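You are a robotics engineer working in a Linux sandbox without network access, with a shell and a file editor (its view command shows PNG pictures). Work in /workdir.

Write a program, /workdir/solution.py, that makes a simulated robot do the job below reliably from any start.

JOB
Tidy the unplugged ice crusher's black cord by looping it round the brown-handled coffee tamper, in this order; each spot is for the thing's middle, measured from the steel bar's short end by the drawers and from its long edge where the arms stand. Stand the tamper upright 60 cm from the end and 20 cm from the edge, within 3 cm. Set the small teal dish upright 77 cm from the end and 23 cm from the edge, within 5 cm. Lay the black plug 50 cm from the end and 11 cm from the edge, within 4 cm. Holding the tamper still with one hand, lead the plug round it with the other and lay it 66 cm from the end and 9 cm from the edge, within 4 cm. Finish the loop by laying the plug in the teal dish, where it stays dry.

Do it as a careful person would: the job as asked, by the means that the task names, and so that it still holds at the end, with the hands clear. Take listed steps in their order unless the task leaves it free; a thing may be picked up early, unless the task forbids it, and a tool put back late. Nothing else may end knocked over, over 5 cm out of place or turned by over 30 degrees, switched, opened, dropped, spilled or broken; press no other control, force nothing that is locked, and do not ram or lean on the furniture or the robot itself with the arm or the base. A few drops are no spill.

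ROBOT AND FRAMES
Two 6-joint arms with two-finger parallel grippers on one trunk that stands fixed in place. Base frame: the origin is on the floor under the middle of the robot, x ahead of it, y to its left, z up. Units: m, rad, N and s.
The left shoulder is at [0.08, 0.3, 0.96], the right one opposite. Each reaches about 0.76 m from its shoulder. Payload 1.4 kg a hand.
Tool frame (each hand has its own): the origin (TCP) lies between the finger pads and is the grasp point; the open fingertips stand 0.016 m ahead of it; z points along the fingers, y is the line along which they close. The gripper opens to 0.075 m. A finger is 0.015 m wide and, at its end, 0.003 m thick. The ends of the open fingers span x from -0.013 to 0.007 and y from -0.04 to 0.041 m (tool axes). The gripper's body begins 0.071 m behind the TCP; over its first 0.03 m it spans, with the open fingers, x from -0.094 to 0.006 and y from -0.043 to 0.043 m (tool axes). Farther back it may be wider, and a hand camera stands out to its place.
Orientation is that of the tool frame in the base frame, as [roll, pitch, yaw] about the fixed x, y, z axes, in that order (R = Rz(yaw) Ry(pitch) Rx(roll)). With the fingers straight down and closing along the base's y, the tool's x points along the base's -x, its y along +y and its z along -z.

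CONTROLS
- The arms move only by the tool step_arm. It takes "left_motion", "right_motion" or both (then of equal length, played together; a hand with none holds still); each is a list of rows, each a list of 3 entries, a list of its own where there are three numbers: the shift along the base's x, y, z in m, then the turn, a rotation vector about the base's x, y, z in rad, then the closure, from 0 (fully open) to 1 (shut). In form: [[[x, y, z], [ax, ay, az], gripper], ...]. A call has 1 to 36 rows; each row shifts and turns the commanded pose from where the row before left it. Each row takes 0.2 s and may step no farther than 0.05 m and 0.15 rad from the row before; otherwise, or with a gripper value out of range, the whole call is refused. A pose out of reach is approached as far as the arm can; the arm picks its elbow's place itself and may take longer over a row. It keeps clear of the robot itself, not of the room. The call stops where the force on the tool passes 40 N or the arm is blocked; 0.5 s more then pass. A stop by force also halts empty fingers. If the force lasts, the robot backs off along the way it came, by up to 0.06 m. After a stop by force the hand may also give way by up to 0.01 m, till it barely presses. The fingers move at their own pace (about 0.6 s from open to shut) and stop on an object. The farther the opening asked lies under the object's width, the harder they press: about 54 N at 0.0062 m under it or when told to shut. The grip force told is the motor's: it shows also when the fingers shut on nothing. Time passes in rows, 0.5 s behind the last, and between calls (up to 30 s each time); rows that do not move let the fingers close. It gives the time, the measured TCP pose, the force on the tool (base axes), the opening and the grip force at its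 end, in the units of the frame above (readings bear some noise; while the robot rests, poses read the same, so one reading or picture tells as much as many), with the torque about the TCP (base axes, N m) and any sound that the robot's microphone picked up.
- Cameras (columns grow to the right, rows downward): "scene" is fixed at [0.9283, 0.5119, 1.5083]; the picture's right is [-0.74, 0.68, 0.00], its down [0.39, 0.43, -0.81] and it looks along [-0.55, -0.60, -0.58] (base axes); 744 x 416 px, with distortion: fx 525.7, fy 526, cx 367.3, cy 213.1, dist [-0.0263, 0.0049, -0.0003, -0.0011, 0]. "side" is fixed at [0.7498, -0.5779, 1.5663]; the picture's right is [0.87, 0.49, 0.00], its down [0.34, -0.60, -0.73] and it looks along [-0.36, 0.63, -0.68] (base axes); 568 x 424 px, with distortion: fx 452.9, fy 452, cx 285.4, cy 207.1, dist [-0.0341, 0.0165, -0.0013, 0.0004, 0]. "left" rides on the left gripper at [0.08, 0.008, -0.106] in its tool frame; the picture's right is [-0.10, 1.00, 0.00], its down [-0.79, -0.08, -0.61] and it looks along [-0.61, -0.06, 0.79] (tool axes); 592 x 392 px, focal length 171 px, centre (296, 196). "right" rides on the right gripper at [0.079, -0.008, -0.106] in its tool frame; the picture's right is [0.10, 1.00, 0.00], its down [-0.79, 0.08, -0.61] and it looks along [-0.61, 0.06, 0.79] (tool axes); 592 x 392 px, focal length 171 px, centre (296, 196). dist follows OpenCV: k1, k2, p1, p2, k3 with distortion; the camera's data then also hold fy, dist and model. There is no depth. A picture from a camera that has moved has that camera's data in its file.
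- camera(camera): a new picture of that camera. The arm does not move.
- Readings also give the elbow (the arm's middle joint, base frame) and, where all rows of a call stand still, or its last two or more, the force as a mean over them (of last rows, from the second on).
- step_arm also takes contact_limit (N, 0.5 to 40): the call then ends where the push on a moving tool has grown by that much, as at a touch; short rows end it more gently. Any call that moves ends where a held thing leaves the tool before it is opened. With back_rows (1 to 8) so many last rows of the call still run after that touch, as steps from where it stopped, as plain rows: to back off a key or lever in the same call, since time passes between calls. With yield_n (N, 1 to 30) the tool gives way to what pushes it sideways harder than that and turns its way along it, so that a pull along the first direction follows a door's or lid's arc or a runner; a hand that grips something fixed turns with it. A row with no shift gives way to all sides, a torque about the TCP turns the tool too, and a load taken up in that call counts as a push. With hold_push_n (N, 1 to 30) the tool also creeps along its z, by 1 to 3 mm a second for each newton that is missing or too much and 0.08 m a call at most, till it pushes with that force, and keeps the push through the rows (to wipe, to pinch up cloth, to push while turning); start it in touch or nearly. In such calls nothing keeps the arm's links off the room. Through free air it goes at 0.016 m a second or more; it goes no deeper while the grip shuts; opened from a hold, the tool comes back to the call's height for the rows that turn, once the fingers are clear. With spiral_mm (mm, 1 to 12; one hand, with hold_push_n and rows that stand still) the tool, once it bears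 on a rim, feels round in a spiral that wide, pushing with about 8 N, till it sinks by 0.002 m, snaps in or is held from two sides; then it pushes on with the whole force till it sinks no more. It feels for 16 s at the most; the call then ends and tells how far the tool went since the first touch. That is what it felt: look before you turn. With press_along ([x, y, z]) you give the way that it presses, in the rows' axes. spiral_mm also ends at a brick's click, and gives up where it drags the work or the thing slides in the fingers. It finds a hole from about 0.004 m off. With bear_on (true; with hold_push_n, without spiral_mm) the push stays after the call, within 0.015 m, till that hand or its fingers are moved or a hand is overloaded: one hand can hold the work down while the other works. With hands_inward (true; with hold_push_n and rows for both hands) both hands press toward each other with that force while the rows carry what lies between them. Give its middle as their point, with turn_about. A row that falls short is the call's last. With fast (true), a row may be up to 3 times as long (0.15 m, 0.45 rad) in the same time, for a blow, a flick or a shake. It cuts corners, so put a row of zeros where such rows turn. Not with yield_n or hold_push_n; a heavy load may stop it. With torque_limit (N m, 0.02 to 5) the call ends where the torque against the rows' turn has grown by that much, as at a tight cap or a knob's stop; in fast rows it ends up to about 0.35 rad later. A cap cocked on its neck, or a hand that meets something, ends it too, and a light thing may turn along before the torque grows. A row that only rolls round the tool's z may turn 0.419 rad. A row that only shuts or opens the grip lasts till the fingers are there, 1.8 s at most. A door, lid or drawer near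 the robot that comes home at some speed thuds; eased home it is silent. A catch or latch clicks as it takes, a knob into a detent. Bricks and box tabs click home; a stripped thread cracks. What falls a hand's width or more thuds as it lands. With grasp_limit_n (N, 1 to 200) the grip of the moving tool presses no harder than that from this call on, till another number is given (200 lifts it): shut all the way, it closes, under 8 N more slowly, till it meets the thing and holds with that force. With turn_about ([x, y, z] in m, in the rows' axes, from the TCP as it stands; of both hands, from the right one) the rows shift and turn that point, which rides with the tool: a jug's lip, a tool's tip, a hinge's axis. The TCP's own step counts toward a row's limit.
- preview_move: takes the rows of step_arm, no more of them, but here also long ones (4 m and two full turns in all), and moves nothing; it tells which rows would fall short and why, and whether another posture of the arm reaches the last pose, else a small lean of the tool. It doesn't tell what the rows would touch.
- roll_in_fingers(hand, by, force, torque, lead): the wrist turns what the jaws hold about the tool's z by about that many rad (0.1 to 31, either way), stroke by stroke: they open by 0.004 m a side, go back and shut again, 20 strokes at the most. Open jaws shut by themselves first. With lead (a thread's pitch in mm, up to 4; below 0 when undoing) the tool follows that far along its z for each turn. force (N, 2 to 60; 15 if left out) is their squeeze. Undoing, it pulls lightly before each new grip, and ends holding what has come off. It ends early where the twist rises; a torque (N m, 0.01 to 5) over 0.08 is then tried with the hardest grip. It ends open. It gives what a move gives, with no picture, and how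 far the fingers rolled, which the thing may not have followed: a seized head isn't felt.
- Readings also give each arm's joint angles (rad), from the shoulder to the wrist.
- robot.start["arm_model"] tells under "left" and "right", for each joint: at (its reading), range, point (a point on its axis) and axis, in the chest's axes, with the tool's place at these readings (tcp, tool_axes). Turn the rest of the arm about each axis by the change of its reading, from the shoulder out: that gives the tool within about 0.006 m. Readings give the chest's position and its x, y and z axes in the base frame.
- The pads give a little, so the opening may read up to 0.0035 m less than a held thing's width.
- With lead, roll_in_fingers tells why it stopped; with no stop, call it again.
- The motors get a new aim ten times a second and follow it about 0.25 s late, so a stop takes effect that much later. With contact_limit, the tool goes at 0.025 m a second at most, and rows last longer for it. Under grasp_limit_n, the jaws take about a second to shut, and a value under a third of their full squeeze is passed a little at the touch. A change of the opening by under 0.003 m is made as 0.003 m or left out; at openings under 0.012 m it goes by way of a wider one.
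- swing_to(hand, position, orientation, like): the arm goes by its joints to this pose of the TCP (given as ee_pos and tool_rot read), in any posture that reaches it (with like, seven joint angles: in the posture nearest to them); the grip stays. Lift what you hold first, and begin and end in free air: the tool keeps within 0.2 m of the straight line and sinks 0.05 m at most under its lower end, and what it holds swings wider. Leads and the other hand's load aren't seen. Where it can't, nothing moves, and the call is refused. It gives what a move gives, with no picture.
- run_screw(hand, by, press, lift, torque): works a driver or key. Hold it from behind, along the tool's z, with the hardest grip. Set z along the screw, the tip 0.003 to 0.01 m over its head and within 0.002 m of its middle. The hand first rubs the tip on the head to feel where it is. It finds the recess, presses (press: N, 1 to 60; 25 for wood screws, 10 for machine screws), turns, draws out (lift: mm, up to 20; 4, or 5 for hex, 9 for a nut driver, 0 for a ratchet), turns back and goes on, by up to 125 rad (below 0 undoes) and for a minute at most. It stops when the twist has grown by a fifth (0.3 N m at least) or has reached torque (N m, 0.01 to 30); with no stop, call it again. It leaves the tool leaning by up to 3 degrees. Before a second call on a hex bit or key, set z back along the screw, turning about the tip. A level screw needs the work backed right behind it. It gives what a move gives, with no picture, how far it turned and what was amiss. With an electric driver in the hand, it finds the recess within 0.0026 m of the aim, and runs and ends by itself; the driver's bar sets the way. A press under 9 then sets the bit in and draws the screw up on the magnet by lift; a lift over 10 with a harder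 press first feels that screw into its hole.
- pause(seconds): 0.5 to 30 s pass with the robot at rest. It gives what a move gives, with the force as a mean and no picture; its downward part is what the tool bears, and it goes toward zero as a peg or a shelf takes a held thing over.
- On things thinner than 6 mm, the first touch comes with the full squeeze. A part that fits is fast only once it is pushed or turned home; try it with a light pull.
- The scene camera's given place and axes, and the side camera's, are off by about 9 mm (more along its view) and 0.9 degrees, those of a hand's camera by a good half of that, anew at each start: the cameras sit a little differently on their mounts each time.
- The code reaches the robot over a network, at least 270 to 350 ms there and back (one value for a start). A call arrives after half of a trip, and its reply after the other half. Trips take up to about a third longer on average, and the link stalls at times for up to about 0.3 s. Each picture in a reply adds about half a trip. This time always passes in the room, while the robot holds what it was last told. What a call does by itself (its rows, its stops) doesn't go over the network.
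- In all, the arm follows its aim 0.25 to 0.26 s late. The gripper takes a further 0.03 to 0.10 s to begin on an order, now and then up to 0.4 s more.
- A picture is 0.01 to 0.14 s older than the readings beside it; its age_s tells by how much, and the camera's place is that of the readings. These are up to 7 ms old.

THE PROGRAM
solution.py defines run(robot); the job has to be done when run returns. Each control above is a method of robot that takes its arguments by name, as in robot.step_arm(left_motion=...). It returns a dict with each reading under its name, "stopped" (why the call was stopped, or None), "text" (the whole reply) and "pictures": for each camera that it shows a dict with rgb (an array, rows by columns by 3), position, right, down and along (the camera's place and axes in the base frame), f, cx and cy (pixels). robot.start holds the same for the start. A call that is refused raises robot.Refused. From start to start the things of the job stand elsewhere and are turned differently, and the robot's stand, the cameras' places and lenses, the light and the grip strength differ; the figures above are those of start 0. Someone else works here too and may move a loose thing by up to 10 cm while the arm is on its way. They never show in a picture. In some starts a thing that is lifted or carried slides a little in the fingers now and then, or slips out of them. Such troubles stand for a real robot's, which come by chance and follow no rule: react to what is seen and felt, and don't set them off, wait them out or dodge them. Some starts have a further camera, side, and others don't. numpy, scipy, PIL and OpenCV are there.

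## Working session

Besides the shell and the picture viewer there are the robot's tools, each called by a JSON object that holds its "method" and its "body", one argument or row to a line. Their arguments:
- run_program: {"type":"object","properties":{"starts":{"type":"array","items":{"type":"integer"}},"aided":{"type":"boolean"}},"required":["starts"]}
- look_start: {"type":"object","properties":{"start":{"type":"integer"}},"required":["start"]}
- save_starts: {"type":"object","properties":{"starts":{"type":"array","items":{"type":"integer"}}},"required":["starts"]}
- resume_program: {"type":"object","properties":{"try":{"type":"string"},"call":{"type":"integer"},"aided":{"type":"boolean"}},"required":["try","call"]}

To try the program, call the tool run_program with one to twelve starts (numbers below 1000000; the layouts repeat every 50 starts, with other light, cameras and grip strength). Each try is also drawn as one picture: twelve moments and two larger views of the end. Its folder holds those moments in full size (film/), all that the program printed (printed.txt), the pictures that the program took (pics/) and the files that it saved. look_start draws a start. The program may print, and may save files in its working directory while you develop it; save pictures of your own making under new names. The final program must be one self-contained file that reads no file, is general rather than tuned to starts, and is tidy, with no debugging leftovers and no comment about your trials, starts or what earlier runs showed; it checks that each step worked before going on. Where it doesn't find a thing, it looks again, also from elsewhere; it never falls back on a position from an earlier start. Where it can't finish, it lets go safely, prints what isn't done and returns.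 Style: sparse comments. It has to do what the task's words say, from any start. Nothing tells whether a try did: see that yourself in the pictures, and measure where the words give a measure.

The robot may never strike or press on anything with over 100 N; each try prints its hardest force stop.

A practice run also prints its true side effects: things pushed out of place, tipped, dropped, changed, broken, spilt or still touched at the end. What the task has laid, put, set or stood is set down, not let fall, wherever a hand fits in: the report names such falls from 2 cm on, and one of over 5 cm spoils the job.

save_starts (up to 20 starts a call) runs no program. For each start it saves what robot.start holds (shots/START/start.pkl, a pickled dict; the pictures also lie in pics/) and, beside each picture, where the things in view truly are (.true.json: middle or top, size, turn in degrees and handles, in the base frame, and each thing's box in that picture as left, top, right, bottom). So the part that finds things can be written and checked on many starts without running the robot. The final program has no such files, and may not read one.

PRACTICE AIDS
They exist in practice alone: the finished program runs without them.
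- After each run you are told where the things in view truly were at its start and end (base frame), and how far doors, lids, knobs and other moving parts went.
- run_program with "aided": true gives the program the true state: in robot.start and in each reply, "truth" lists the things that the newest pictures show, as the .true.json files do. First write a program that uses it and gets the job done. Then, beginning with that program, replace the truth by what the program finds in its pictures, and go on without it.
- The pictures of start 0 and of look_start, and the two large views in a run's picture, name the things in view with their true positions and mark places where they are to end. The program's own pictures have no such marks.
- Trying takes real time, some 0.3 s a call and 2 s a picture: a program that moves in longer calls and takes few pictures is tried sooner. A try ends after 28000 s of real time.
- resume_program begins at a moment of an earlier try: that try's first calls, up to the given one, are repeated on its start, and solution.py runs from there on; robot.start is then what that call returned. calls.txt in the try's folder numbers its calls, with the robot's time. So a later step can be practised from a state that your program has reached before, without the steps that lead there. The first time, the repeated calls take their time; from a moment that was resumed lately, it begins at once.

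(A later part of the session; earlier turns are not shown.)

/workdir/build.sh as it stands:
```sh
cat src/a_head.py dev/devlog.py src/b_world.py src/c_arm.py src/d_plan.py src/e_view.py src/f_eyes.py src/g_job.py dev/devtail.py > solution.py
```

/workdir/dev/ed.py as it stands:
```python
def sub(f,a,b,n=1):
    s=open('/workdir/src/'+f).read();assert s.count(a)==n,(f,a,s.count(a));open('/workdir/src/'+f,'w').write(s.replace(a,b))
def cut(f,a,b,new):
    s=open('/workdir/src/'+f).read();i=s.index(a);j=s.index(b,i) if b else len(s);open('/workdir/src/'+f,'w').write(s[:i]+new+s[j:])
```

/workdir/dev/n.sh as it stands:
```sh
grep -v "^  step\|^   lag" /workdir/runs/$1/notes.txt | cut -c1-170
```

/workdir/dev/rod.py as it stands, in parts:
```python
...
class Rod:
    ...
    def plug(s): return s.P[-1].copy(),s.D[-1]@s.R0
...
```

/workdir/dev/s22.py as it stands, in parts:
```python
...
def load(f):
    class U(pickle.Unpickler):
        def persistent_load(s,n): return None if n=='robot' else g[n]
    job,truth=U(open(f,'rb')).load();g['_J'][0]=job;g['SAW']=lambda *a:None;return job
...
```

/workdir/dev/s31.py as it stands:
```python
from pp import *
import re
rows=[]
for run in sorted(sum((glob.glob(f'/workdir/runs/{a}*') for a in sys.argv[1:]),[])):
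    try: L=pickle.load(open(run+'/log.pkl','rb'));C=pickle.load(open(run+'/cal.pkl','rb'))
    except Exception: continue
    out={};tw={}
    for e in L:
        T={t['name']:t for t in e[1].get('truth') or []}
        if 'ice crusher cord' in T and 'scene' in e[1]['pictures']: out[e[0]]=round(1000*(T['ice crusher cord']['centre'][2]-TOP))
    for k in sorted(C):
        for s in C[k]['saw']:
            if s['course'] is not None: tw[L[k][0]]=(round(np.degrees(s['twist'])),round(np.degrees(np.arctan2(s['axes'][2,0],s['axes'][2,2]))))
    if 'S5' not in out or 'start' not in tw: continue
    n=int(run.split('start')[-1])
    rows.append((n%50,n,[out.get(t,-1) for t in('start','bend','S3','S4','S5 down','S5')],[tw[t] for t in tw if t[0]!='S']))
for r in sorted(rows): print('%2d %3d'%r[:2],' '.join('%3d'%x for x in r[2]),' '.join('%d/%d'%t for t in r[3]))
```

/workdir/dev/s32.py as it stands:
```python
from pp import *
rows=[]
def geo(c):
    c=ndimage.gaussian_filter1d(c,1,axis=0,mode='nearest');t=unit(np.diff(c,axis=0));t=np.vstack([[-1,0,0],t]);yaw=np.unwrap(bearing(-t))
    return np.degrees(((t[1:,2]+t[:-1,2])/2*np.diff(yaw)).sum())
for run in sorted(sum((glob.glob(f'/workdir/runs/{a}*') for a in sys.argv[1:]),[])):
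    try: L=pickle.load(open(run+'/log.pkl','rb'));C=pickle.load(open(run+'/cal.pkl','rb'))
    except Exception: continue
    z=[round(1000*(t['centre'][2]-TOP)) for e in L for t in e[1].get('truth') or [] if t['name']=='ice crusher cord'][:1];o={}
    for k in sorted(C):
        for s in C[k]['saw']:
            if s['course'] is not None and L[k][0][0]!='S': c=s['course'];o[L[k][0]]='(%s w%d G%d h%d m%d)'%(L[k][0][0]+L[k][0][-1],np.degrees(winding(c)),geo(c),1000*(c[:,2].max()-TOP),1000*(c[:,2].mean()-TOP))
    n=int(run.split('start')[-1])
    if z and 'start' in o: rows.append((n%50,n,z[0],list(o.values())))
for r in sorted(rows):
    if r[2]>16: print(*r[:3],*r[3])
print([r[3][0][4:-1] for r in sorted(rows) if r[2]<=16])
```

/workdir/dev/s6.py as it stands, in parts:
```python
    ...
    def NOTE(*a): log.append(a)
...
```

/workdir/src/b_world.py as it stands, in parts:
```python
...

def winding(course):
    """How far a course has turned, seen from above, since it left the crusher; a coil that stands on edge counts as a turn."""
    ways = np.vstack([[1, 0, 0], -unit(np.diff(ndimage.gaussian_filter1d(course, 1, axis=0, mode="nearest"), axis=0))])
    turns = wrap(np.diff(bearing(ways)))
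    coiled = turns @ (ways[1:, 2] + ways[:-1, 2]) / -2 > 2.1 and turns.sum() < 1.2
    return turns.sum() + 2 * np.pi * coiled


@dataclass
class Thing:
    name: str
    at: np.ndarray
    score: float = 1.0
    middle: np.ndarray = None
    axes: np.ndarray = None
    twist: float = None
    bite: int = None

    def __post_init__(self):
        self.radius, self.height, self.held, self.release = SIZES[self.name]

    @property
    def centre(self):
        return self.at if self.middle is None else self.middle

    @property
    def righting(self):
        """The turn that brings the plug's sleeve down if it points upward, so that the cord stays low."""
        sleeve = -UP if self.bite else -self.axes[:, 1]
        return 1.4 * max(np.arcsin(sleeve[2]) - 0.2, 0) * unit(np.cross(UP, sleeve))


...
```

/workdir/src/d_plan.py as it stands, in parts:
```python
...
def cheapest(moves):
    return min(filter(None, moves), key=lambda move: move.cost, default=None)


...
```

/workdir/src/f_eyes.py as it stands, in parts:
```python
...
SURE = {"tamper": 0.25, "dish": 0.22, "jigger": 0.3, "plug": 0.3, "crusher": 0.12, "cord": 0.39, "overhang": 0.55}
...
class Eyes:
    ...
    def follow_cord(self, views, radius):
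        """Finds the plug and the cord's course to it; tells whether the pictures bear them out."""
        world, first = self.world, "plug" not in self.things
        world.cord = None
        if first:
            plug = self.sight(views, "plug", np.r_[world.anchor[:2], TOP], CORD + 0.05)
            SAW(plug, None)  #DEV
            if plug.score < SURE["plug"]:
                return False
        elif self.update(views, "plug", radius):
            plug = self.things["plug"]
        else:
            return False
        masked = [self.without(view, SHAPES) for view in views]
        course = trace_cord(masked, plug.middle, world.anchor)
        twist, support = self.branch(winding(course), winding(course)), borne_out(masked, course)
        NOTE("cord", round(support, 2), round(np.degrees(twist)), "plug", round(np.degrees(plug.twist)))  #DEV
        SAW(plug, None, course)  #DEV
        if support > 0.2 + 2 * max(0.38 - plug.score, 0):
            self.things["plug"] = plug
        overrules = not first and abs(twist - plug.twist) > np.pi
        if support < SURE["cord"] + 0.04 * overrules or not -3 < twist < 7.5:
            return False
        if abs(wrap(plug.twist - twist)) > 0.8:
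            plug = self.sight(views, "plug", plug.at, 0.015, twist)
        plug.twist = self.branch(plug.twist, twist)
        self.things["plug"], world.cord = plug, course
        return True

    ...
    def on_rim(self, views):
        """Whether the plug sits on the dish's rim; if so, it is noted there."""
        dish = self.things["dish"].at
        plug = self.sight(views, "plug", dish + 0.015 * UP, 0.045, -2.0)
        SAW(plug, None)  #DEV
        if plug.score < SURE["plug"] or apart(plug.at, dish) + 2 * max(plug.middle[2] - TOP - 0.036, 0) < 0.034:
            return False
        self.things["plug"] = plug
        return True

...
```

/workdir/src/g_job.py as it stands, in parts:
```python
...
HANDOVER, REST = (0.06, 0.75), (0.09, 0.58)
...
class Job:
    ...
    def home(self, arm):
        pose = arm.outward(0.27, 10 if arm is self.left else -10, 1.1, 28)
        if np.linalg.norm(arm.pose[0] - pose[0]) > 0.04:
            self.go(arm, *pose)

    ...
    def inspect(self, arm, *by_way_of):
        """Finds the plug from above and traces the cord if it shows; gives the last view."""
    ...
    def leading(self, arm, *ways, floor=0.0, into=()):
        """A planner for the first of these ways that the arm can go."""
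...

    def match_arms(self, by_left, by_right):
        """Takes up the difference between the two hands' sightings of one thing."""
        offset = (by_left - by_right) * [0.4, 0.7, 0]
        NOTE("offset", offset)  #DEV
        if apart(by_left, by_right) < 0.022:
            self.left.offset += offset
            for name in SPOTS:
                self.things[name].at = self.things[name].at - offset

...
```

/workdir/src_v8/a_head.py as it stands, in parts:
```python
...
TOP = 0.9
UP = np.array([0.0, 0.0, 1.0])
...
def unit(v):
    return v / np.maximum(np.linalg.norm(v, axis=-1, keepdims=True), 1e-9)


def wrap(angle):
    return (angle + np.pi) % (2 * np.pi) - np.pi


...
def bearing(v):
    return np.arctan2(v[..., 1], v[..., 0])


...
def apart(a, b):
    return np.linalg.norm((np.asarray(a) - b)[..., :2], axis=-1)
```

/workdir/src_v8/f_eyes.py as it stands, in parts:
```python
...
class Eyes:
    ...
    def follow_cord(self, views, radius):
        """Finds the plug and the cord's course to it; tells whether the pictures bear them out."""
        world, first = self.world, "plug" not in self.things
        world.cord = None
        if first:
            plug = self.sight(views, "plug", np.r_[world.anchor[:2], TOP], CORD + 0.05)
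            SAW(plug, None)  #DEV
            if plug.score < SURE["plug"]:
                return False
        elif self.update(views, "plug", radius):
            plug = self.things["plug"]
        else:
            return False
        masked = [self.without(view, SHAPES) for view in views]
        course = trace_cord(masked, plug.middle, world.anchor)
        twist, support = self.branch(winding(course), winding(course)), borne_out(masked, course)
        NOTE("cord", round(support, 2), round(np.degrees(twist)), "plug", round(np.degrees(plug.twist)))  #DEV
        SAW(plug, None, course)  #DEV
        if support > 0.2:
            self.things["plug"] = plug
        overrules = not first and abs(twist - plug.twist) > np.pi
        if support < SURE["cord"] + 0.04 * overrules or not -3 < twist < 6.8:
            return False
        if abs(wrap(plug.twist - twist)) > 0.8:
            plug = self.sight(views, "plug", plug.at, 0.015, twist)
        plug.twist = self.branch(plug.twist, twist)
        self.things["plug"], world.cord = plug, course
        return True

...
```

{"method": "run_program", "body": {
  "starts": [262,266,279,254],
  "aided": true
}}

```text
start 262: the program ran to its end; ended at 550 s after 290 calls; force stops 0; side effects: none; picture: runs/043_start262/film.png
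truly, at the start (base frame, m): coffee tamper middle [0.49, -0.011, 0.944], turned -141.0 degrees; steel bar top top [0.78, 0.45, 0.9], turned -90.0 degrees; olive dish middle [0.618, 0.172, 0.918], turned -47.0 degrees; ice crusher plug middle [0.659, -0.305, 0.919], turned 83.0 degrees; copper jigger middle [0.5, -0.4, 0.943], turned 90.0 degrees; juice carton middle [0.512, 0.328, 0.596], turned -89.0 degrees; spoon drawer middle [0.623, -0.4, 0.722], slid to 0.0 (shut 0.0, open 0.46); juice carton middle [0.515, 0.238, 0.596], turned -92.0 degrees; ice crusher cord middle [0.703, -0.234, 0.953]; ice maker flap middle [0.391, 0.665, 0.671], turned to -0.0 degrees (shut 0.0, open 95.0)
truly, at the end (base frame, m): coffee tamper middle [0.61, -0.083, 0.944], turned -141.0 degrees; steel bar top top [0.78, 0.45, 0.9], turned -90.0 degrees; olive dish middle [0.635, 0.093, 0.918], turned -43.0 degrees; ice crusher plug middle [0.636, 0.094, 0.927], turned -141.0 degrees; copper jigger middle [0.5, -0.4, 0.943], turned 90.0 degrees; ice crusher cord middle [0.642, -0.072, 0.96]
truly, parts that move: spoon drawer slides from 0 (shut) to 460 (open) mm: 0 at the start, 0 to 0 on the way, 0 at the end; ice maker flap turns from 0 (shut) to 95 (open) degrees: -0 at the start, -0 to -0 on the way, -0 at the end; ice crusher hopper drawer slides from 0 (shut) to 170 (open) mm: 0 at the start, 0 to 0 on the way, 0 at the end
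start [255 377] th 353 true [254 388  19]
hand0 [167 471] th 293 true [167 483  19]
hand1 [ 74 706] th 29 true [ 76 717  20]
bend [ 82 591] th -62 true [ 82 601  21]
arch [235 611] 110
S3 [112 489] th -41 true [112 502  21]
S4 [ 94 673] th -73 true [ 93 683  21]
S5 [238 774] th -90 true [231 787  27] tamper [205 610] dish [230 786]

start 266: the program ran to its end; ended at 918 s after 413 calls; force stops 0; side effects: none; picture: runs/043_start266/film.png
truly, at the start (base frame, m): coffee tamper middle [0.504, 0.114, 0.944], turned -2.0 degrees; steel bar top top [0.78, 0.4, 0.9], turned -90.0 degrees; olive dish middle [0.586, 0.256, 0.918], turned 60.0 degrees; ice crusher plug middle [0.634, -0.315, 0.921], turned 115.0 degrees; copper jigger middle [0.5, -0.45, 0.943], turned 90.0 degrees; juice carton middle [0.512, 0.278, 0.596], turned -89.0 degrees; juice carton middle [0.515, 0.188, 0.596], turned -92.0 degrees; ice maker flap middle [0.391, 0.615, 0.671], turned to -0.0 degrees (shut 0.0, open 95.0); spoon drawer middle [0.623, -0.45, 0.722], slid to 0.0 (shut 0.0, open 0.46); ice crusher cord middle [0.699, -0.23, 0.962]; juice carton middle [0.512, 0.071, 0.596], turned -93.0 degrees
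truly, at the end (base frame, m): coffee tamper middle [0.597, -0.141, 0.944], turned -12.0 degrees; steel bar top top [0.78, 0.4, 0.9], turned -90.0 degrees; olive dish middle [0.624, 0.033, 0.918], turned 55.0 degrees; ice crusher plug middle [0.63, 0.028, 0.937], turned 148.0 degrees; copper jigger middle [0.5, -0.45, 0.943], turned 90.0 degrees; ice crusher cord middle [0.623, -0.136, 0.951]; lid middle [0.512, 0.278, 0.711], turned -89.0 degrees
truly, parts that move: ice maker flap turns from 0 (shut) to 95 (open) degrees: -0 at the start, -0 to -0 on the way, -0 at the end; spoon drawer slides from 0 (shut) to 460 (open) mm: 0 at the start, 0 to 0 on the way, 0 at the end; ice crusher hopper drawer slides from 0 (shut) to 170 (open) mm: 0 at the start, 0 to 0 on the way, 0 at the end
start [234 426] th 382 true [229 428  21]
hand0 [173 689] th 215 true [169 692  18]
missed hand1 0.0
hand1 [115 702] th 156 true [113 704  23]
hand2 [ 72 740] th 69 true [ 67 741  23]
bend [ 85 580] th -44 true [ 74 582  27]
arch [213 606] 78
Stopped: the cord does not go round the tamper
S3 [116 478] th -16 true [108 482  25]
S4 [106 660] th -72 true [ 97 666  21]
S5 true [225 771  37] tamper [192 602] dish [219 776]

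start 279: the program ran to its end; ended at 931 s after 435 calls; force stops 0; side effects: none; picture: runs/043_start279/film.png
truly, at the start (base frame, m): coffee tamper middle [0.456, -0.019, 0.944], turned -100.0 degrees; steel bar top top [0.73, 0.45, 0.9], turned -90.0 degrees; olive dish middle [0.618, 0.289, 0.918], turned 30.0 degrees; ice crusher plug middle [0.6, -0.316, 0.921], turned 123.0 degrees; copper jigger middle [0.45, -0.4, 0.943], turned 90.0 degrees; spoon drawer middle [0.573, -0.4, 0.722], slid to 0.0 (shut 0.0, open 0.46); juice carton middle [0.462, 0.328, 0.596], turned -89.0 degrees; juice carton middle [0.465, 0.238, 0.596], turned -92.0 degrees; ice crusher cord middle [0.657, -0.192, 0.962]; juice carton middle [0.462, 0.121, 0.596], turned -93.0 degrees; ice maker flap middle [0.341, 0.665, 0.671], turned to -0.0 degrees (shut 0.0, open 95.0); juice cupboard door middle [0.36, 0.139, 0.474], turned to 0.0 degrees (shut 0.0, open 105.0)
truly, at the end (base frame, m): coffee tamper middle [0.555, -0.091, 0.944], turned -101.0 degrees; steel bar top top [0.73, 0.45, 0.9], turned -90.0 degrees; olive dish middle [0.575, 0.092, 0.918], turned 28.0 degrees; ice crusher plug middle [0.58, 0.081, 0.927], turned -15.0 degrees; copper jigger middle [0.45, -0.4, 0.943], turned 90.0 degrees; ice crusher cord middle [0.577, -0.076, 0.959]; teaspoon middle [0.442, -0.275, 0.692], turned -78.0 degrees
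truly, parts that move: spoon drawer slides from 0 (shut) to 460 (open) mm: 0 at the start, 0 to 0 on the way, 0 at the end; ice maker flap turns from 0 (shut) to 95 (open) degrees: -0 at the start, -0 to -0 on the way, -0 at the end; juice cupboard door turns from 0 (shut) to 105 (open) degrees: 0 at the start, 0 to 0 on the way, 0 at the end; ice crusher hopper drawer slides from 0 (shut) to 170 (open) mm: 0 at the start, 0 to 0 on the way, 0 at the end; napkin drawer slides from 0 (shut) to 460 (open) mm: 0 at the start, 0 to 0 on the way, 0 at the end
start [248 373] th 394 true [245 377  21]
hand0 [176 704] th 177 true [171 690  22]
carry fell short
hand1 [140 687] th 184 true [134 689  21]
carry fell short
hand2 [ 96 657] th 165 true [ 90 658  18]
carry fell short
hand3 [ 67 615] th 124 true [ 64 620  18]
carry fell short
bend [ 99 613] th 85 true [ 94 617  20]
hand0 [ 75 707] th 33 true [ 71 712  18]
bend [ 94 586] th -56 true [ 90 592  18]
arch [221 615] 114
S3 [113 494] th -37 true [109 499  18]
S4 [ 81 669] th -57 true [ 77 675  18]
S5 [229 778] th -95 true [225 774  27] tamper [200 602] dish [220 785]

start 254: the program ran to its end; ended at 623 s after 328 calls; force stops 2, the hardest at 40 N; side effects: none; picture: runs/043_start254/film.png
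truly, at the start (base frame, m): coffee tamper middle [0.46, 0.002, 0.944], turned 57.0 degrees; steel bar top top [0.78, 0.4, 0.9], turned -90.0 degrees; olive dish middle [0.466, 0.233, 0.918], turned 33.0 degrees; ice crusher plug middle [0.698, -0.321, 0.919], turned 42.0 degrees; copper jigger middle [0.5, -0.45, 0.943], turned 90.0 degrees; spoon drawer middle [0.623, -0.45, 0.722], slid to 0.0 (shut 0.0, open 0.46); ice maker flap middle [0.391, 0.615, 0.671], turned to -0.0 degrees (shut 0.0, open 95.0); ice crusher cord middle [0.702, -0.291, 0.951]
truly, at the end (base frame, m): coffee tamper middle [0.609, -0.142, 0.944], turned 33.0 degrees; steel bar top top [0.78, 0.4, 0.9], turned -90.0 degrees; olive dish middle [0.626, 0.033, 0.918], turned 3.0 degrees; ice crusher plug middle [0.635, 0.033, 0.935], turned 162.0 degrees; copper jigger middle [0.5, -0.45, 0.943], turned 90.0 degrees; ice crusher cord middle [0.601, -0.118, 0.956]; lid middle [0.512, 0.278, 0.711], turned -89.0 degrees
truly, parts that move: spoon drawer slides from 0 (shut) to 460 (open) mm: 0 at the start, 0 to 0 on the way, 0 at the end; ice maker flap turns from 0 (shut) to 95 (open) degrees: -0 at the start, -0 to -0 on the way, -0 at the end; ice crusher hopper drawer slides from 0 (shut) to 170 (open) mm: 0 at the start, 0 to 0 on the way, 0 at the end; ice crusher switch turns from 0 (shut) to 44 (open) degrees: -0 at the start, -0 to -0 on the way, -0 at the end
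start [301 421] th 314 true [293 422  19]
missed hand0 0.0
hand0 [122 436] th 189 true [119 434  18]
hand1 [ 61 774] th -14 true [ 54 774  19]
bend [ 73 543] th -61 true [ 68 544  23]
arch [209 625] 66
S3 [112 489] th -52 true [110 493  23]
S4 [ 82 666] th -62 true [ 77 670  21]
S5 [230 771] th -90 true [230 776  35] tamper [204 601] dish [221 776]
```

```bash
cd /workdir && (cd dev; python3 s31.py 043; python3 s32.py 043 | head -4); for r in 262 266 279 254; do ls runs/043_start$r/film | tail -2; done | head -3; python3 - <<'EOF'
import cv2,numpy as np
ims=[cv2.imread(f'/workdir/runs/043_start{r}/film.png') for r in (262,266,279,254)]
print([i.shape for i in ims])
EOF
```

```text
 4 254  51  33  34  28  33  56 -46/0 189/86 -14/65 -61/179
12 262  53  35  38  34  55  60 -7/0 293/4 29/-30 -62/-32
16 266  62  27  20  23  39  51 22/2 215/89 156/177 69/-10 -44/56
29 279  62  42  42  38  57  59 34/2 33/70 184/87 165/76 124/89 -56/88
4 254 51 (st w300 G186 h89 m51) (h0 w187 G-11 h45 m24) (h1 w-11 G20 h77 m43) (bd w-58 G13 h41 m20)
12 262 53 (st w340 G181 h93 m53) (h0 w291 G189 h108 m59) (h1 w50 G-8 h69 m41) (bd w-73 G-145 h61 m29)
16 266 62 (st w379 G239 h114 m64) (h0 w431 G-179 h59 m24) (h1 w393 G-149 h63 m18) (h2 w69 G25 h35 m15) (bd w-28 G-63 h39 m21)
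29 279 62 (st w387 G222 h108 m63) (h0 w49 G20 h80 m48) (h1 w340 G-95 h44 m18) (h2 w349 G-125 h54 m22) (h3 w117 G4 h45 m26) (bd w-53 G-125 h77 m37)
10_507s.png
11_550s.png
10_841s.png
[(1000, 1280, 3), (1000, 1280, 3), (1000, 1280, 3), (1000, 1280, 3)]
```

```bash
cd /workdir && S=320 R=.24 python3 dev/zc.py 043_start262:S5 043_start279:S5 043_start254:S5 && cp view/m.png view/m1.png; sh dev/n.sh 043_start266 | sed -n '/== S5/,$p' | cut -c1-120 | head -40
```

```text
== S5 call 370
twists [ -72.  -72.  -92. -112. -112.] lean [0. 0. 0. 0. 0.] 3.311
plan plug left 3.311 tilt 56.0 y [-0.075  0.991 -0.111]
saw 97 plug 0.3 [103 657] was [106 660] -72 err [ 1. -8.]
saw 100 tamper 0.35 [199 594] was [205 596]  err [ 1. -7.]
saw 100 dish 0.4 [223 770] was [228 771]  err [-1. -5.]
saw 101 plug 0.24 [220 748] was None -96 err [-10. -22.]
rim 0.907 inside 1.146 support 0.44
S5 [233 767] th -112 true [225 771  37] tamper [192 602] dish [219 776]
wrap -109.0 0.023
lips [array([ 0.426     , -0.02286784,  0.9       ]), array([ 0.418    , -0.6061272,  0.9      ]), array([ 0.419     , -
edges err [1. 1.]
saw 105 tamper 0.4 [187 603] was None  err [-4.  2.]
saw 105 dish 0.4 [213 776] was None  err [-5.  1.]
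saw 105 jigger 0.61 [ 91 294] was None  err [-3.  2.]
== S5 call 407
saw 106 tamper 0.38 [194 593] was [187 603]  err [ 3. -8.]
saw 106 dish 0.43 [218 769] was [213 776]  err [-0. -6.]
saw 107 plug 0.27 [221 787] was None -106 err [-3. 17.]
rim 0.889 inside 1.173 support 0.328
S5 true [225 771  37] tamper [192 602] dish [219 776]
```

View /workdir/view/m1.png

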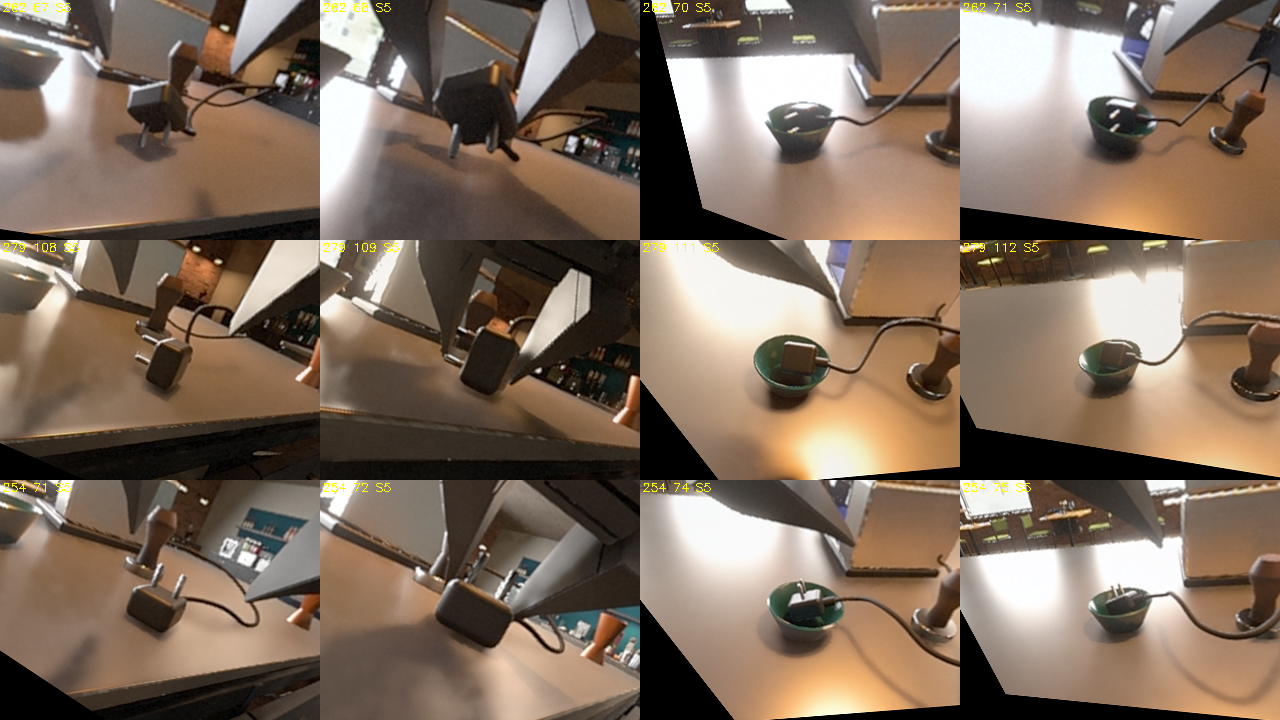

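```bash
cd /workdir && python3 - <<'EOF'
import cv2,numpy as np
ims=[cv2.imread(f'/workdir/runs/{r}/film.png')[-450:] for r in ('043_start262','043_start266','043_start279')]
cv2.imwrite('view/m.png',np.vstack(ims))
EOF
```

```text
(no output)
```

View /workdir/view/m.png

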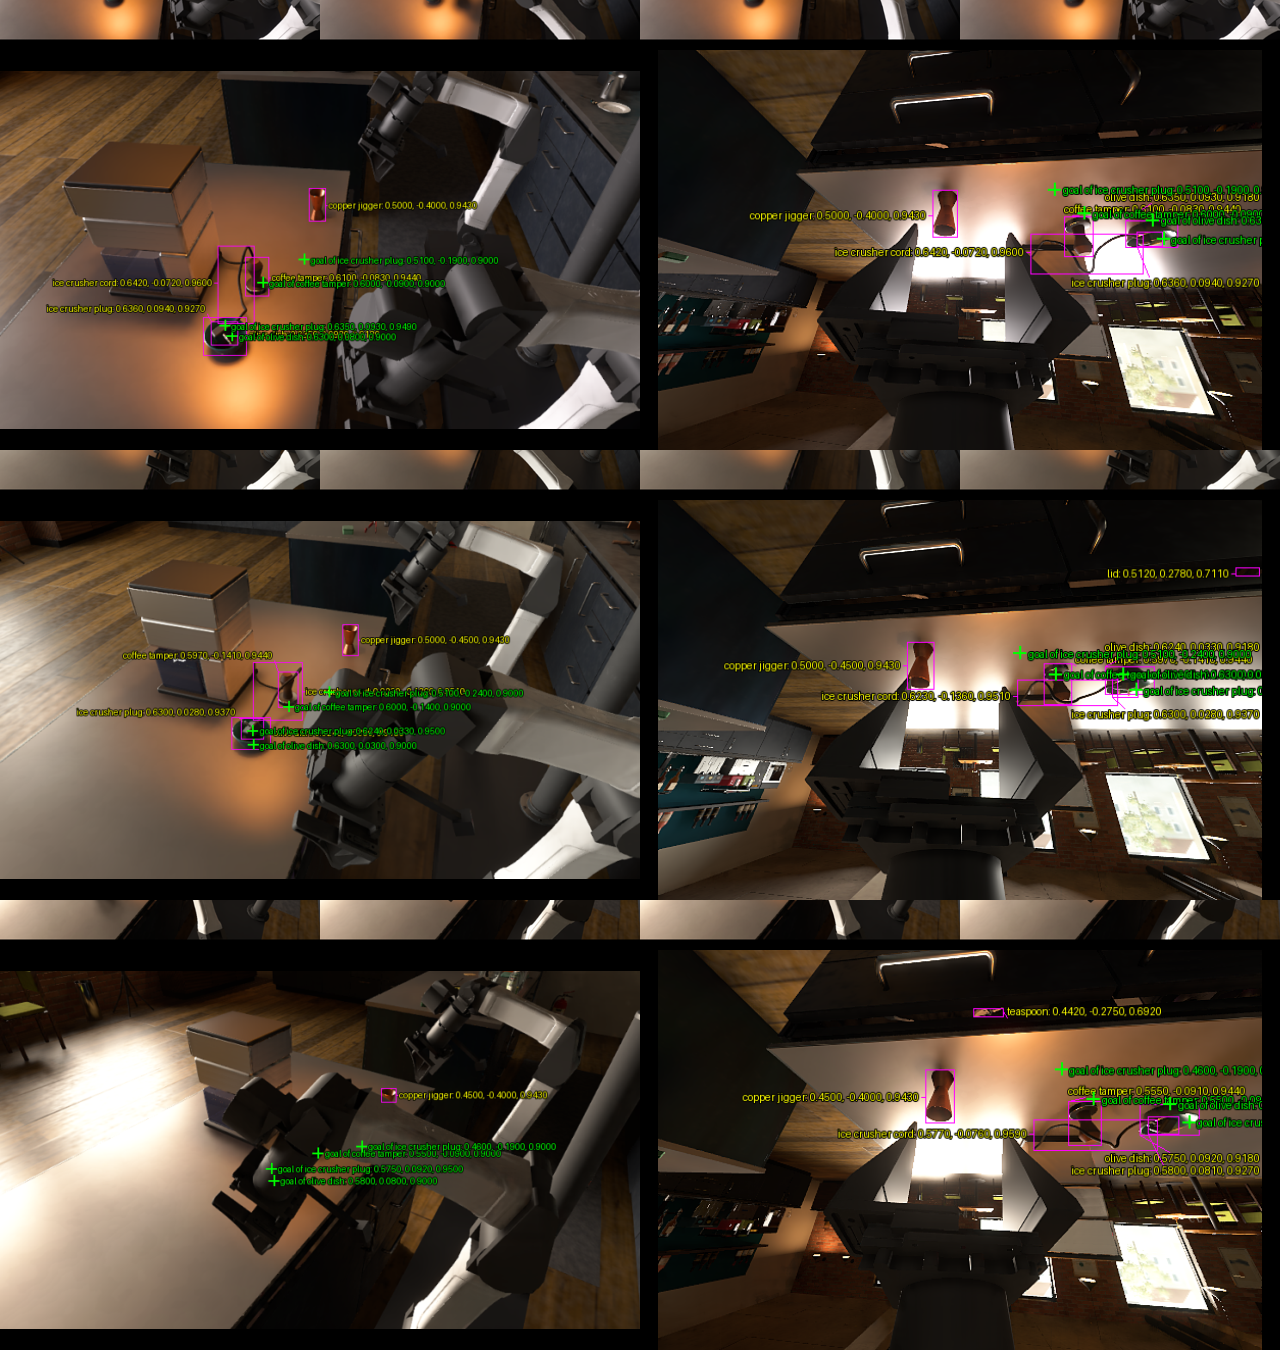

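```bash
cd /workdir/dev && cat > s33.py <<'EOF'
from pp import *
rows=[]
def geo(c):
    c=ndimage.gaussian_filter1d(c,1,axis=0,mode='nearest');t=unit(np.diff(c,axis=0));t=np.vstack([[-1,0,0],t]);yaw=np.unwrap(bearing(-t))
    return np.degrees(((t[1:,2]+t[:-1,2])/2*np.diff(yaw)).sum())
for run in sorted(sum((glob.glob(f'/workdir/runs/{a}*') for a in sys.argv[1:]),[])):
    try: L=pickle.load(open(run+'/log.pkl','rb'));C=pickle.load(open(run+'/cal.pkl','rb'))
    except Exception: continue
    T={t['name']:t for e in L for t in e[1].get('truth') or []};o={}
    if not T or L[-1][0]!='S5': continue
    for k in sorted(C):
        for s in C[k]['saw']:
            if s['course'] is not None: c=s['course'];o[L[k][0]]='G%4d r%4d z %s'%(geo(c),np.degrees(np.arctan2(s['axes'][2,0],s['axes'][2,2])),''.join('%3d'%z for z in 1000*(c[8:33:6,2]-TOP)))
    d=(1000*(np.array(T['ice crusher cord']['centre'])-np.r_[T['coffee tamper']['centre'][:2],TOP])).round().astype(int)
    rows.append((d[2],d[0],run[14:17]+run[-3:],o.get('S3','-'),o.get('S4','-')))
for r in sorted(rows):
    if r[0]>30 or int(r[2][-1])%3==0: print('%2d %3d'%r[:2],*r[2:],sep=' | ')
EOF
python3 s33.py 02[6-9] 03[0-5] 04
```

```text
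16   4 | 040243 | G   3 r  -3 z  32  3  5 12 14 | G  -5 r   2 z   3  3  3  3  8
17  18 | 026170 | G -44 r -46 z   3  3  3  3  9 | G -25 r -47 z   6  7  8  9 13
21   5 | 042283 | G -25 r  -4 z  28 44 67 70 59 | G -26 r  -8 z  17  9 16 27 38
22  -2 | 041249 | G -76 r -54 z   3  4 21 26 42 | G -30 r -54 z   3  3  5 18 35
24  -6 | 040240 | G -80 r  -6 z   3  3  3 21 37 | G -41 r -17 z  12  2 15 21 33
24   4 | 028206 | G -72 r -72 z   3  3  7  7 14 | G  -8 r -80 z  22 15 16 11 23
24   4 | 040239 | G -53 r -43 z  10  3 17 29 44 | G -25 r -51 z   3 13 18 30 46
25   4 | 028219 | G -51 r  -1 z   9  7  9  4  9 | G -37 r -71 z   3  3 14 12 25
26  -2 | 042253 | G -39 r 174 z   6  3 13 11 15 | G -18 r  -1 z   3  3  5 18 25
29   0 | 030203 | G -21 r  89 z  34 19  9 33 26 | G -29 r  86 z   9  7 12 22 15
30  -1 | 028209 | G -83 r -56 z   3 15 39 25 31 | G -40 r -61 z  16 23 41 27 31
32   5 | 028208 | G -47 r -83 z   8 28 49 10  3 | G -50 r -90 z   3 26 55 23 20
33   0 | 034238 | G -88 r -49 z   0  7 60 55 45 | G -49 r -60 z   6 21 51 44 36
33   4 | 028222 | G -37 r -48 z   6 18 33 20 28 | G   2 r -60 z  11 23 28 28 31
34  10 | 032226 | G -69 r -85 z   3 31 57 50 42 | G -40 r -94 z   3 27 52 41 40
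35   1 | 035234 | G -38 r  -2 z   4 24 56 67 61 | G -57 r -44 z   8 11 42 55 53
36  -2 | 041263 | G-132 r -94 z   8 13 58 90 69 | G -58 r -91 z   8 25 55 65 45
36   7 | 040244 | G -69 r -68 z   3 23 46 33 19 | G -44 r -63 z   3 25 54 40 32
36  16 | 026157 | G-109 r -35 z   5 19 61 61 26 | G -53 r -87 z   3 23 66 61 28
38   9 | 034235 | G-105 r -90 z   3 15 59 71 53 | G -56 r -90 z   2 27 53 54 37
39  15 | 034232 | G -64 r -13 z   3 11 21 12 17 | G -41 r -52 z  10 18 40 14 13
40   4 | 028211 | G-118 r -92 z   4 37 73 79 31 | G -57 r -88 z  15 25 66 72 50
41  10 | 032230 | G -52 r  -1 z   3  3  6 10  6 | G -51 r -43 z   2  2 16  3  7
41  21 | 032224 | G -64 r  -2 z   3 11 17  9  2 | G -66 r -73 z   4 26 46 18 27
42  10 | 029258 | G -55 r -96 z   8 22 47 14 11 | G -36 r -89 z   3 18 41 11 19
43   5 | 028218 | G -20 r -72 z   3 30 56 29 15 | G -28 r -68 z   3 36 66 43 29
43  19 | 031296 | G -82 r  -6 z  29 57 47  3  8 | G-115 r  65 z   7 50 71 41 19
44   8 | 041260 | G -81 r -70 z   8 13 62 41 21 | G -34 r -71 z   3 32 61 34 26
44  10 | 035236 | G -71 r -70 z   3 25 67 52 31 | G  -3 r -51 z   3 29 51 31 15
47   7 | 041250 | G -19 r -18 z   3  8 20  3  8 | G  10 r -38 z   5 15 23  3  9
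47   8 | 031254 | G-115 r  90 z   5 29 34 48 13 | G -50 r  87 z  21 40 41 53 20
47  14 | 031295 | G-134 r -85 z   4  1 48 58 39 | G -50 r -89 z   8 22 58 42 27
47  19 | 042255 | G-124 r -74 z   2 27 64 23 26 | G -76 r -65 z  12 51 72 23 32
48  11 | 029268 | G -46 r -67 z   3 33 62 36 29 | G -17 r -72 z   5 37 67 42 35
51  26 | 043266 | G-103 r  -9 z   3  5 29 16 13 | G -48 r 170 z  13 22 50 40 14
52   4 | 041267 | G -58 r  83 z   3  3 13 26 20 | G -33 r   0 z   6 13 20 27 17
55   3 | 042254 | G -38 r  91 z  33 53 70 76 32 | G -42 r  81 z  16 41 45 46 16
56  -8 | 043254 | G  51 r 177 z  60 52 12  6 19 | G  32 r 172 z  41 40 13  8  9
59  22 | 043279 | G-169 r  90 z  14 33 74 56  5 | G-104 r  73 z  12 21 59 59 19
60  32 | 043262 | G-128 r -31 z  20 39 57 28  2 | G-118 r -32 z   3 33 61 32  2
61  -9 | 034231 | G 108 r 179 z  54 89 54 23 15 | G  26 r  -3 z  34 63 52 27  9
62  11 | 032223 | G   1 r  -2 z  42 60 82 73 62 | G   3 r   5 z  45 73 80 78 64
63  12 | 042262 | G 155 r  -1 z  70104 89 32  2 | G 110 r  -6 z  60 90 80 38  2
68   6 | 027155 | G  73 r  60 z  60101121125 77 | G -56 r  -1 z  49 87104103 69
69  11 | 042266 | G-181 r  -2 z  49110129 94 39 | G  55 r -38 z  29 58 81 45  7
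70  -8 | 032225 | G  10 r  35 z  58 69 81 68 50 | G  -4 r  10 z  65 82 90 79 63
72   2 | 035233 | G 146 r  19 z  80125138117 75 | G  -4 r   7 z  49 80 90 80 62
73   9 | 042279 | G 117 r  48 z  57 87 63  6  7 | G   8 r  -5 z  20 43 54 36 14
80  36 | 027196 | G 202 r -65 z  63115136 81 26 | G-142 r -87 z  51 73 96 86 31
```

```bash
cd /workdir && cat > /tmp/e.py <<'EOF'
import sys;sys.path.insert(0,'/workdir/dev')
from ed import *
cut('b_world.py','def winding(course):','@dataclass','''def winding(course):
    """How far a course has turned, seen from above, since it left the crusher."""
    return np.unwrap(np.r_[0, bearing(course[:-1] - course[1:])])[-1]


def helicity(course):
    """How much a course turns one way as it rises and the other as it falls, which shows a twist in the cord."""
    ways = np.vstack([[1, 0, 0], -unit(np.diff(ndimage.gaussian_filter1d(course, 1, axis=0, mode="nearest"), axis=0))])
    return wrap(np.diff(bearing(ways))) @ (ways[1:, 2] + ways[:-1, 2]) / -2


''')
sub('f_eyes.py','-3 < twist < 7.5','-3 < twist < 6.8')
sub('b_world.py','''    bite: int = None
''','''    bite: int = None
    roll: float = 0.0
''')
sub('b_world.py','''        """The turn that brings the plug's sleeve down if it points upward, so that the cord stays low."""''',
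'''        """The turn that rolls the plug about its sleeve and brings that down if it points upward, so that the cord stays low."""''')
sub('b_world.py','''unit(np.cross(UP, sleeve))
''','''unit(np.cross(UP, sleeve)) + self.roll * sleeve
''')
sub('g_job.py','''    def match_arms(self''','''    def rolling(self, arm, sense):
        def planner(plug):
            moves = []
            for roll in (1.4, 1.15, 0.9):
                move = self.leading(arm, [(REST, 0.02, -65, 0.6)])(replace(plug, roll=sense * roll))
                if move:
                    move.cost -= 8 * roll
                    moves.append(move)
                    NOTE("roll", arm.side, roll, move.cost)  #DEV
            return cheapest(moves)
        return planner

    def untwist(self):
        """Rolls the plug over for as long as a twist holds the cord up in an arch."""
        world = self.world
        for _ in range(4):
            if world.cord is None:
                return
            twist, height = helicity(world.cord) + 0.7, world.cord[:, 2].max() - TOP
            print("helix", round(np.degrees(twist)), (1000 * (world.cord[8:33:6, 2] - TOP)).round(), "r", round(np.degrees(np.arctan2(*self.things["plug"].axes[2, ::2]))), _TRUTH and round(1000 * (_TRUTH["ice crusher cord"]["centre"][2] - TOP)))  #DEV
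            if height < 0.055 or abs(twist) < 0.7:
                return
            moves = {arm: self.rolling(arm, np.sign(twist))(self.things["plug"]) for arm in self.arms}
            arm = min(moves, key=lambda arm: moves[arm].cost if moves[arm] else np.inf)
            self.move(arm, "plug", self.rolling(arm, np.sign(twist)))
            self.home(self.left)
            self.inspect(self.right, (0.2, 0.4))
            self.home(self.right)

    def match_arms(self''')
EOF
python3 /tmp/e.py && sh build.sh && cat dev/rs.py; grep -h "S5.*\|on_rim" runs/036_start233/notes.txt | head -3; for r in runs/04*; do sh dev/n.sh $(basename $r) | sed -n '/== S5/,$p' | grep "plug.*was None" | head -1 | cut -d' ' -f4,10- | tr '\n' ';'; done; echo;  sh dev/n.sh 036_start233 | grep "saw.*plug" | tail -4
python3 dev/rs.py 042_start279 S3 "job.inspect(job.right,(0.2,0.4)); job.home(job.right); job.untwist(); TAG('S3'); job.lay_first(); TAG('S4'); job.lead_round(); TAG('S5'); job.lay_in_dish()"
```

```text
# rs.py RUN TAG CODE: prepare a resume
import sys,glob,json
f=sorted(glob.glob(f'/workdir/runs/*{sys.argv[1]}/state_{sys.argv[2]}_*.pkl'))[int(sys.argv[4]) if len(sys.argv)>4 else -1];json.dump(dict(state=f,code=sys.argv[3]),open('/workdir/dev/resume.json','w'));print(f)
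== S5 call 151
S5 [229 779] th -111 true [254 761  45] tamper [203 606] dish [233 785]
0.26 err [166. 130.];0.26 err [-4. -1.];0.27 err [1. 2.];0.34 err [ 1. -1.];0.28 err [-2. -5.];0.23 err [101. 129.];0.25 err [-12. -28.];0.24 err [-3.  8.];0.29 err [9. 6.];0.28 err [-15. -36.];0.23 err [-6. -2.];0.27 err [ 12. -27.];0.25 err [-13.   9.];0.26 err [ 9. -9.];0.27 err [22. -5.];0.24 err [-8.  1.];0.41 err [11. -6.];0.22 err [-24.   7.];0.31 err [-18.  -1.];0.25 err [ 7. 21.];0.24 err [-6. 26.];0.27 err [-3.  8.];0.25 err [-36. -11.];0.24 err [-10. -22.];0.29 err [-2. -1.];
saw 31 plug 0.3 [ 91 668] was [ 80 666] -102 err [8. 5.]
saw 34 plug 0.47 [ 84 662] was [ 91 668] -103 err [ 1. -1.]
saw 34 plug 0.47 [ 84 662] was None -103 err [ 1. -1.]
saw 36 plug 0.46 [ 84 661] was [ 84 662] -101 err [ 0. -2.]
/workdir/runs/042_start279/state_S3_154.pkl
```

```bash
cd /workdir/dev && OMP_NUM_THREADS=1 python3 s22.py 2>&1 | head -2 | cut -c1-200
```

```text
True Thing(name='plug', at=array([0.6588788 , 0.06498152, 0.92180082]), score=np.float64(0.36108315889740983), middle=array([0.65447734, 0.06589448, 0.95274333]), axes=array([[ 0.49210915,  0.73700159
       [-0.79884198,  0.59381475,  0.09610164],
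```

{"method": "resume_program", "body": {
  "try": "runs/042_start279",
  "call": 154,
  "aided": true
}}

```text
start 279: the program ran to its end; ended at 742 s after 216 calls; force stops 0; side effects: none; picture: runs/044_start279/film.png
truly, at the start (base frame, m): coffee tamper middle [0.456, -0.019, 0.944], turned -100.0 degrees; steel bar top top [0.73, 0.45, 0.9], turned -90.0 degrees; olive dish middle [0.618, 0.289, 0.918], turned 30.0 degrees; ice crusher plug middle [0.6, -0.316, 0.921], turned 123.0 degrees; copper jigger middle [0.45, -0.4, 0.943], turned 90.0 degrees; spoon drawer middle [0.573, -0.4, 0.722], slid to 0.0 (shut 0.0, open 0.46); juice carton middle [0.462, 0.328, 0.596], turned -89.0 degrees; juice carton middle [0.465, 0.238, 0.596], turned -92.0 degrees; ice crusher cord middle [0.657, -0.192, 0.962]; juice carton middle [0.462, 0.121, 0.596], turned -93.0 degrees; ice maker flap middle [0.341, 0.665, 0.671], turned to -0.0 degrees (shut 0.0, open 95.0); juice cupboard door middle [0.36, 0.139, 0.474], turned to 0.0 degrees (shut 0.0, open 105.0)
truly, at the end (base frame, m): coffee tamper middle [0.557, -0.094, 0.944], turned -100.0 degrees; steel bar top top [0.73, 0.45, 0.9], turned -90.0 degrees; olive dish middle [0.583, 0.084, 0.918], turned 20.0 degrees; ice crusher plug middle [0.581, 0.066, 0.934], turned -48.0 degrees; copper jigger middle [0.45, -0.4, 0.943], turned 90.0 degrees; ice crusher cord middle [0.56, -0.061, 0.967]; ice crusher middle [0.795, -0.1, 1.06], turned 90.0 degrees; ice crusher hopper drawer middle [0.827, -0.1, 1.161], slid to 0.0 (shut 0.0, open 0.17); crushed ice bin middle [0.839, -0.1, 0.973], turned 90.0 degrees; teaspoon middle [0.442, -0.275, 0.692], turned -78.0 degrees
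truly, parts that move: spoon drawer slides from 0 (shut) to 460 (open) mm: 0 at the start, 0 to 0 on the way, 0 at the end; ice maker flap turns from 0 (shut) to 95 (open) degrees: -0 at the start, -0 to -0 on the way, -0 at the end; juice cupboard door turns from 0 (shut) to 105 (open) degrees: 0 at the start, 0 to 0 on the way, 0 at the end; ice crusher hopper drawer slides from 0 (shut) to 170 (open) mm: 0 at the start, 0 to 0 on the way, 0 at the end; napkin drawer slides from 0 (shut) to 460 (open) mm: 0 at the start, 0 to 0 on the way, 0 at the end
helix 146 [59. 85. 64. 13.  7.] r -3 44
helix 136 [63. 92. 79. 23.  6.] r 47 50
helix 171 [66. 93. 79. 20.  4.] r 60 50
helix 136 [68. 89. 76. 26.  5.] r 33 48
arch [214 620] 120
S3 [114 498] th -57 true [115 502  21]
S4 [ 84 656] th -97 true [ 79 659  20]
S5 [232 777] th -116 true [226 759  34] tamper [202 599] dish [228 777]
```

```bash
cd /workdir && sh dev/n.sh 044_start279 | grep "^plan\|^roll\|^twists" | head -40 | tail -22 | cut -c1-110; S=256 R=.09 N=15 BARE=1 python3 dev/zc.py 044_start279:S3
```

```text
plan plug left -9.6 tilt 52.0 y [ 0.979  0.126 -0.161]
twists [-89. -89. -69. -69.] lean [ 0. 15.  0.  0.] 4.822
roll right 1.4 -6.378
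twists [-89. -89. -69. -69.] lean [0. 0. 0. 0.] 4.025
roll right 1.15 -5.175
twists [-89. -89. -69. -69.] lean [0. 0. 0. 0.] 4.013
roll right 0.9 -3.187
twists [-89. -89. -69. -69.] lean [ 0. 15.  0.  0.] 4.822
roll right 1.4 -6.378
twists [-89. -89. -69. -69.] lean [0. 0. 0. 0.] 4.025
roll right 1.15 -5.175
twists [-89. -89. -69. -69.] lean [0. 0. 0. 0.] 4.013
roll right 0.9 -3.187
plan plug right -6.378 tilt 16.0 y [ 0.142  0.989 -0.049]
twists [-73. -73. -63. -63.] lean [0. 0. 0. 0.] 1.625
roll left 1.4 -9.575
twists [-73. -73. -63. -63.] lean [0. 0. 0. 0.] 1.68
roll left 1.15 -7.52
twists [-73. -73. -63. -63.] lean [0. 0. 0. 0.] 1.68
roll left 0.9 -5.52
twists [-73. -73. -73. -73.] lean [0. 0. 0. 0.] 3.995
roll right 1.4 -7.205
```

View /workdir/view/m.png

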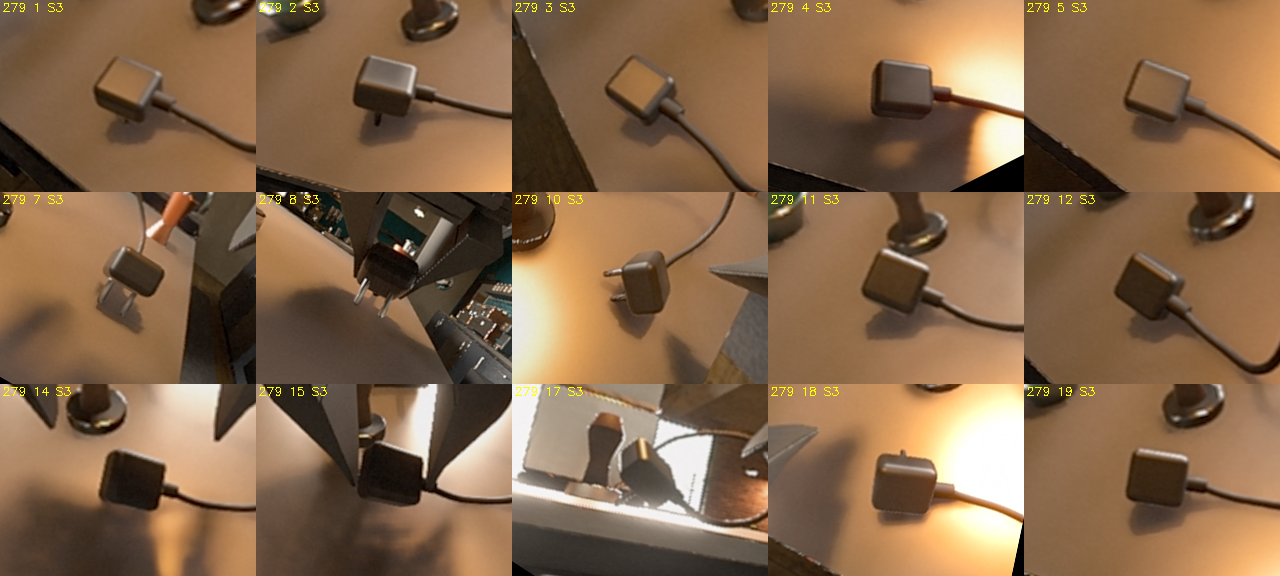

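```bash
cd /workdir && cat > /tmp/e.py <<'EOF'
import sys;sys.path.insert(0,'/workdir/dev')
from ed import *
sub('g_job.py','self.rolling(arm, np.sign(twist))','self.rolling(arm, -np.sign(twist))',2)
sub('f_eyes.py','if plug.score < SURE["plug"] or apart(plug.at, dish)','if plug.score < SURE["plug"] + 0.045 or apart(plug.at, dish)')
EOF
python3 /tmp/e.py && sh build.sh
```

```text
(no output)
```

{"method": "resume_program", "body": {
  "try": "runs/042_start279",
  "call": 154,
  "aided": true
}}

```text
start 279: the program ran to its end; ended at 699 s after 206 calls; force stops 0; side effects: none; picture: runs/045_start279/film.png
truly, at the start (base frame, m): coffee tamper middle [0.456, -0.019, 0.944], turned -100.0 degrees; steel bar top top [0.73, 0.45, 0.9], turned -90.0 degrees; olive dish middle [0.618, 0.289, 0.918], turned 30.0 degrees; ice crusher plug middle [0.6, -0.316, 0.921], turned 123.0 degrees; copper jigger middle [0.45, -0.4, 0.943], turned 90.0 degrees; spoon drawer middle [0.573, -0.4, 0.722], slid to 0.0 (shut 0.0, open 0.46); juice carton middle [0.462, 0.328, 0.596], turned -89.0 degrees; juice carton middle [0.465, 0.238, 0.596], turned -92.0 degrees; ice crusher cord middle [0.657, -0.192, 0.962]; juice carton middle [0.462, 0.121, 0.596], turned -93.0 degrees; ice maker flap middle [0.341, 0.665, 0.671], turned to -0.0 degrees (shut 0.0, open 95.0); juice cupboard door middle [0.36, 0.139, 0.474], turned to 0.0 degrees (shut 0.0, open 105.0)
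truly, at the end (base frame, m): coffee tamper middle [0.557, -0.095, 0.944], turned -99.0 degrees; steel bar top top [0.73, 0.45, 0.9], turned -90.0 degrees; olive dish middle [0.582, 0.091, 0.918], turned 27.0 degrees; ice crusher plug middle [0.591, 0.087, 0.928], turned -29.0 degrees; ice crusher cord middle [0.568, -0.059, 0.969]; copper jigger middle [0.45, -0.4, 0.943], turned 90.0 degrees; ice crusher middle [0.795, -0.1, 1.06], turned 90.0 degrees; ice crusher hopper drawer middle [0.827, -0.1, 1.161], slid to 0.0 (shut 0.0, open 0.17); crushed ice bin middle [0.839, -0.1, 0.973], turned 90.0 degrees; teaspoon middle [0.442, -0.275, 0.692], turned -78.0 degrees
truly, parts that move: spoon drawer slides from 0 (shut) to 460 (open) mm: 0 at the start, 0 to 0 on the way, 0 at the end; ice maker flap turns from 0 (shut) to 95 (open) degrees: -0 at the start, -0 to -0 on the way, -0 at the end; juice cupboard door turns from 0 (shut) to 105 (open) degrees: 0 at the start, 0 to 0 on the way, 0 at the end; ice crusher hopper drawer slides from 0 (shut) to 170 (open) mm: 0 at the start, 0 to 0 on the way, 0 at the end
helix 146 [56. 84. 63. 20.  8.] r 11 44
helix 141 [56. 75. 65. 12.  2.] r 19 43
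helix 140 [65. 73. 64. 14.  3.] r -3 44
helix 137 [86. 83. 55.  7.  3.] r -2 42
arch [222 622] 120
S3 [119 490] th -41 true [118 496  20]
S4 [ 78 655] th -76 true [ 76 660  21]
S5 [228 777] th -89 true [236 780  28] tamper [202 598] dish [227 784]
```

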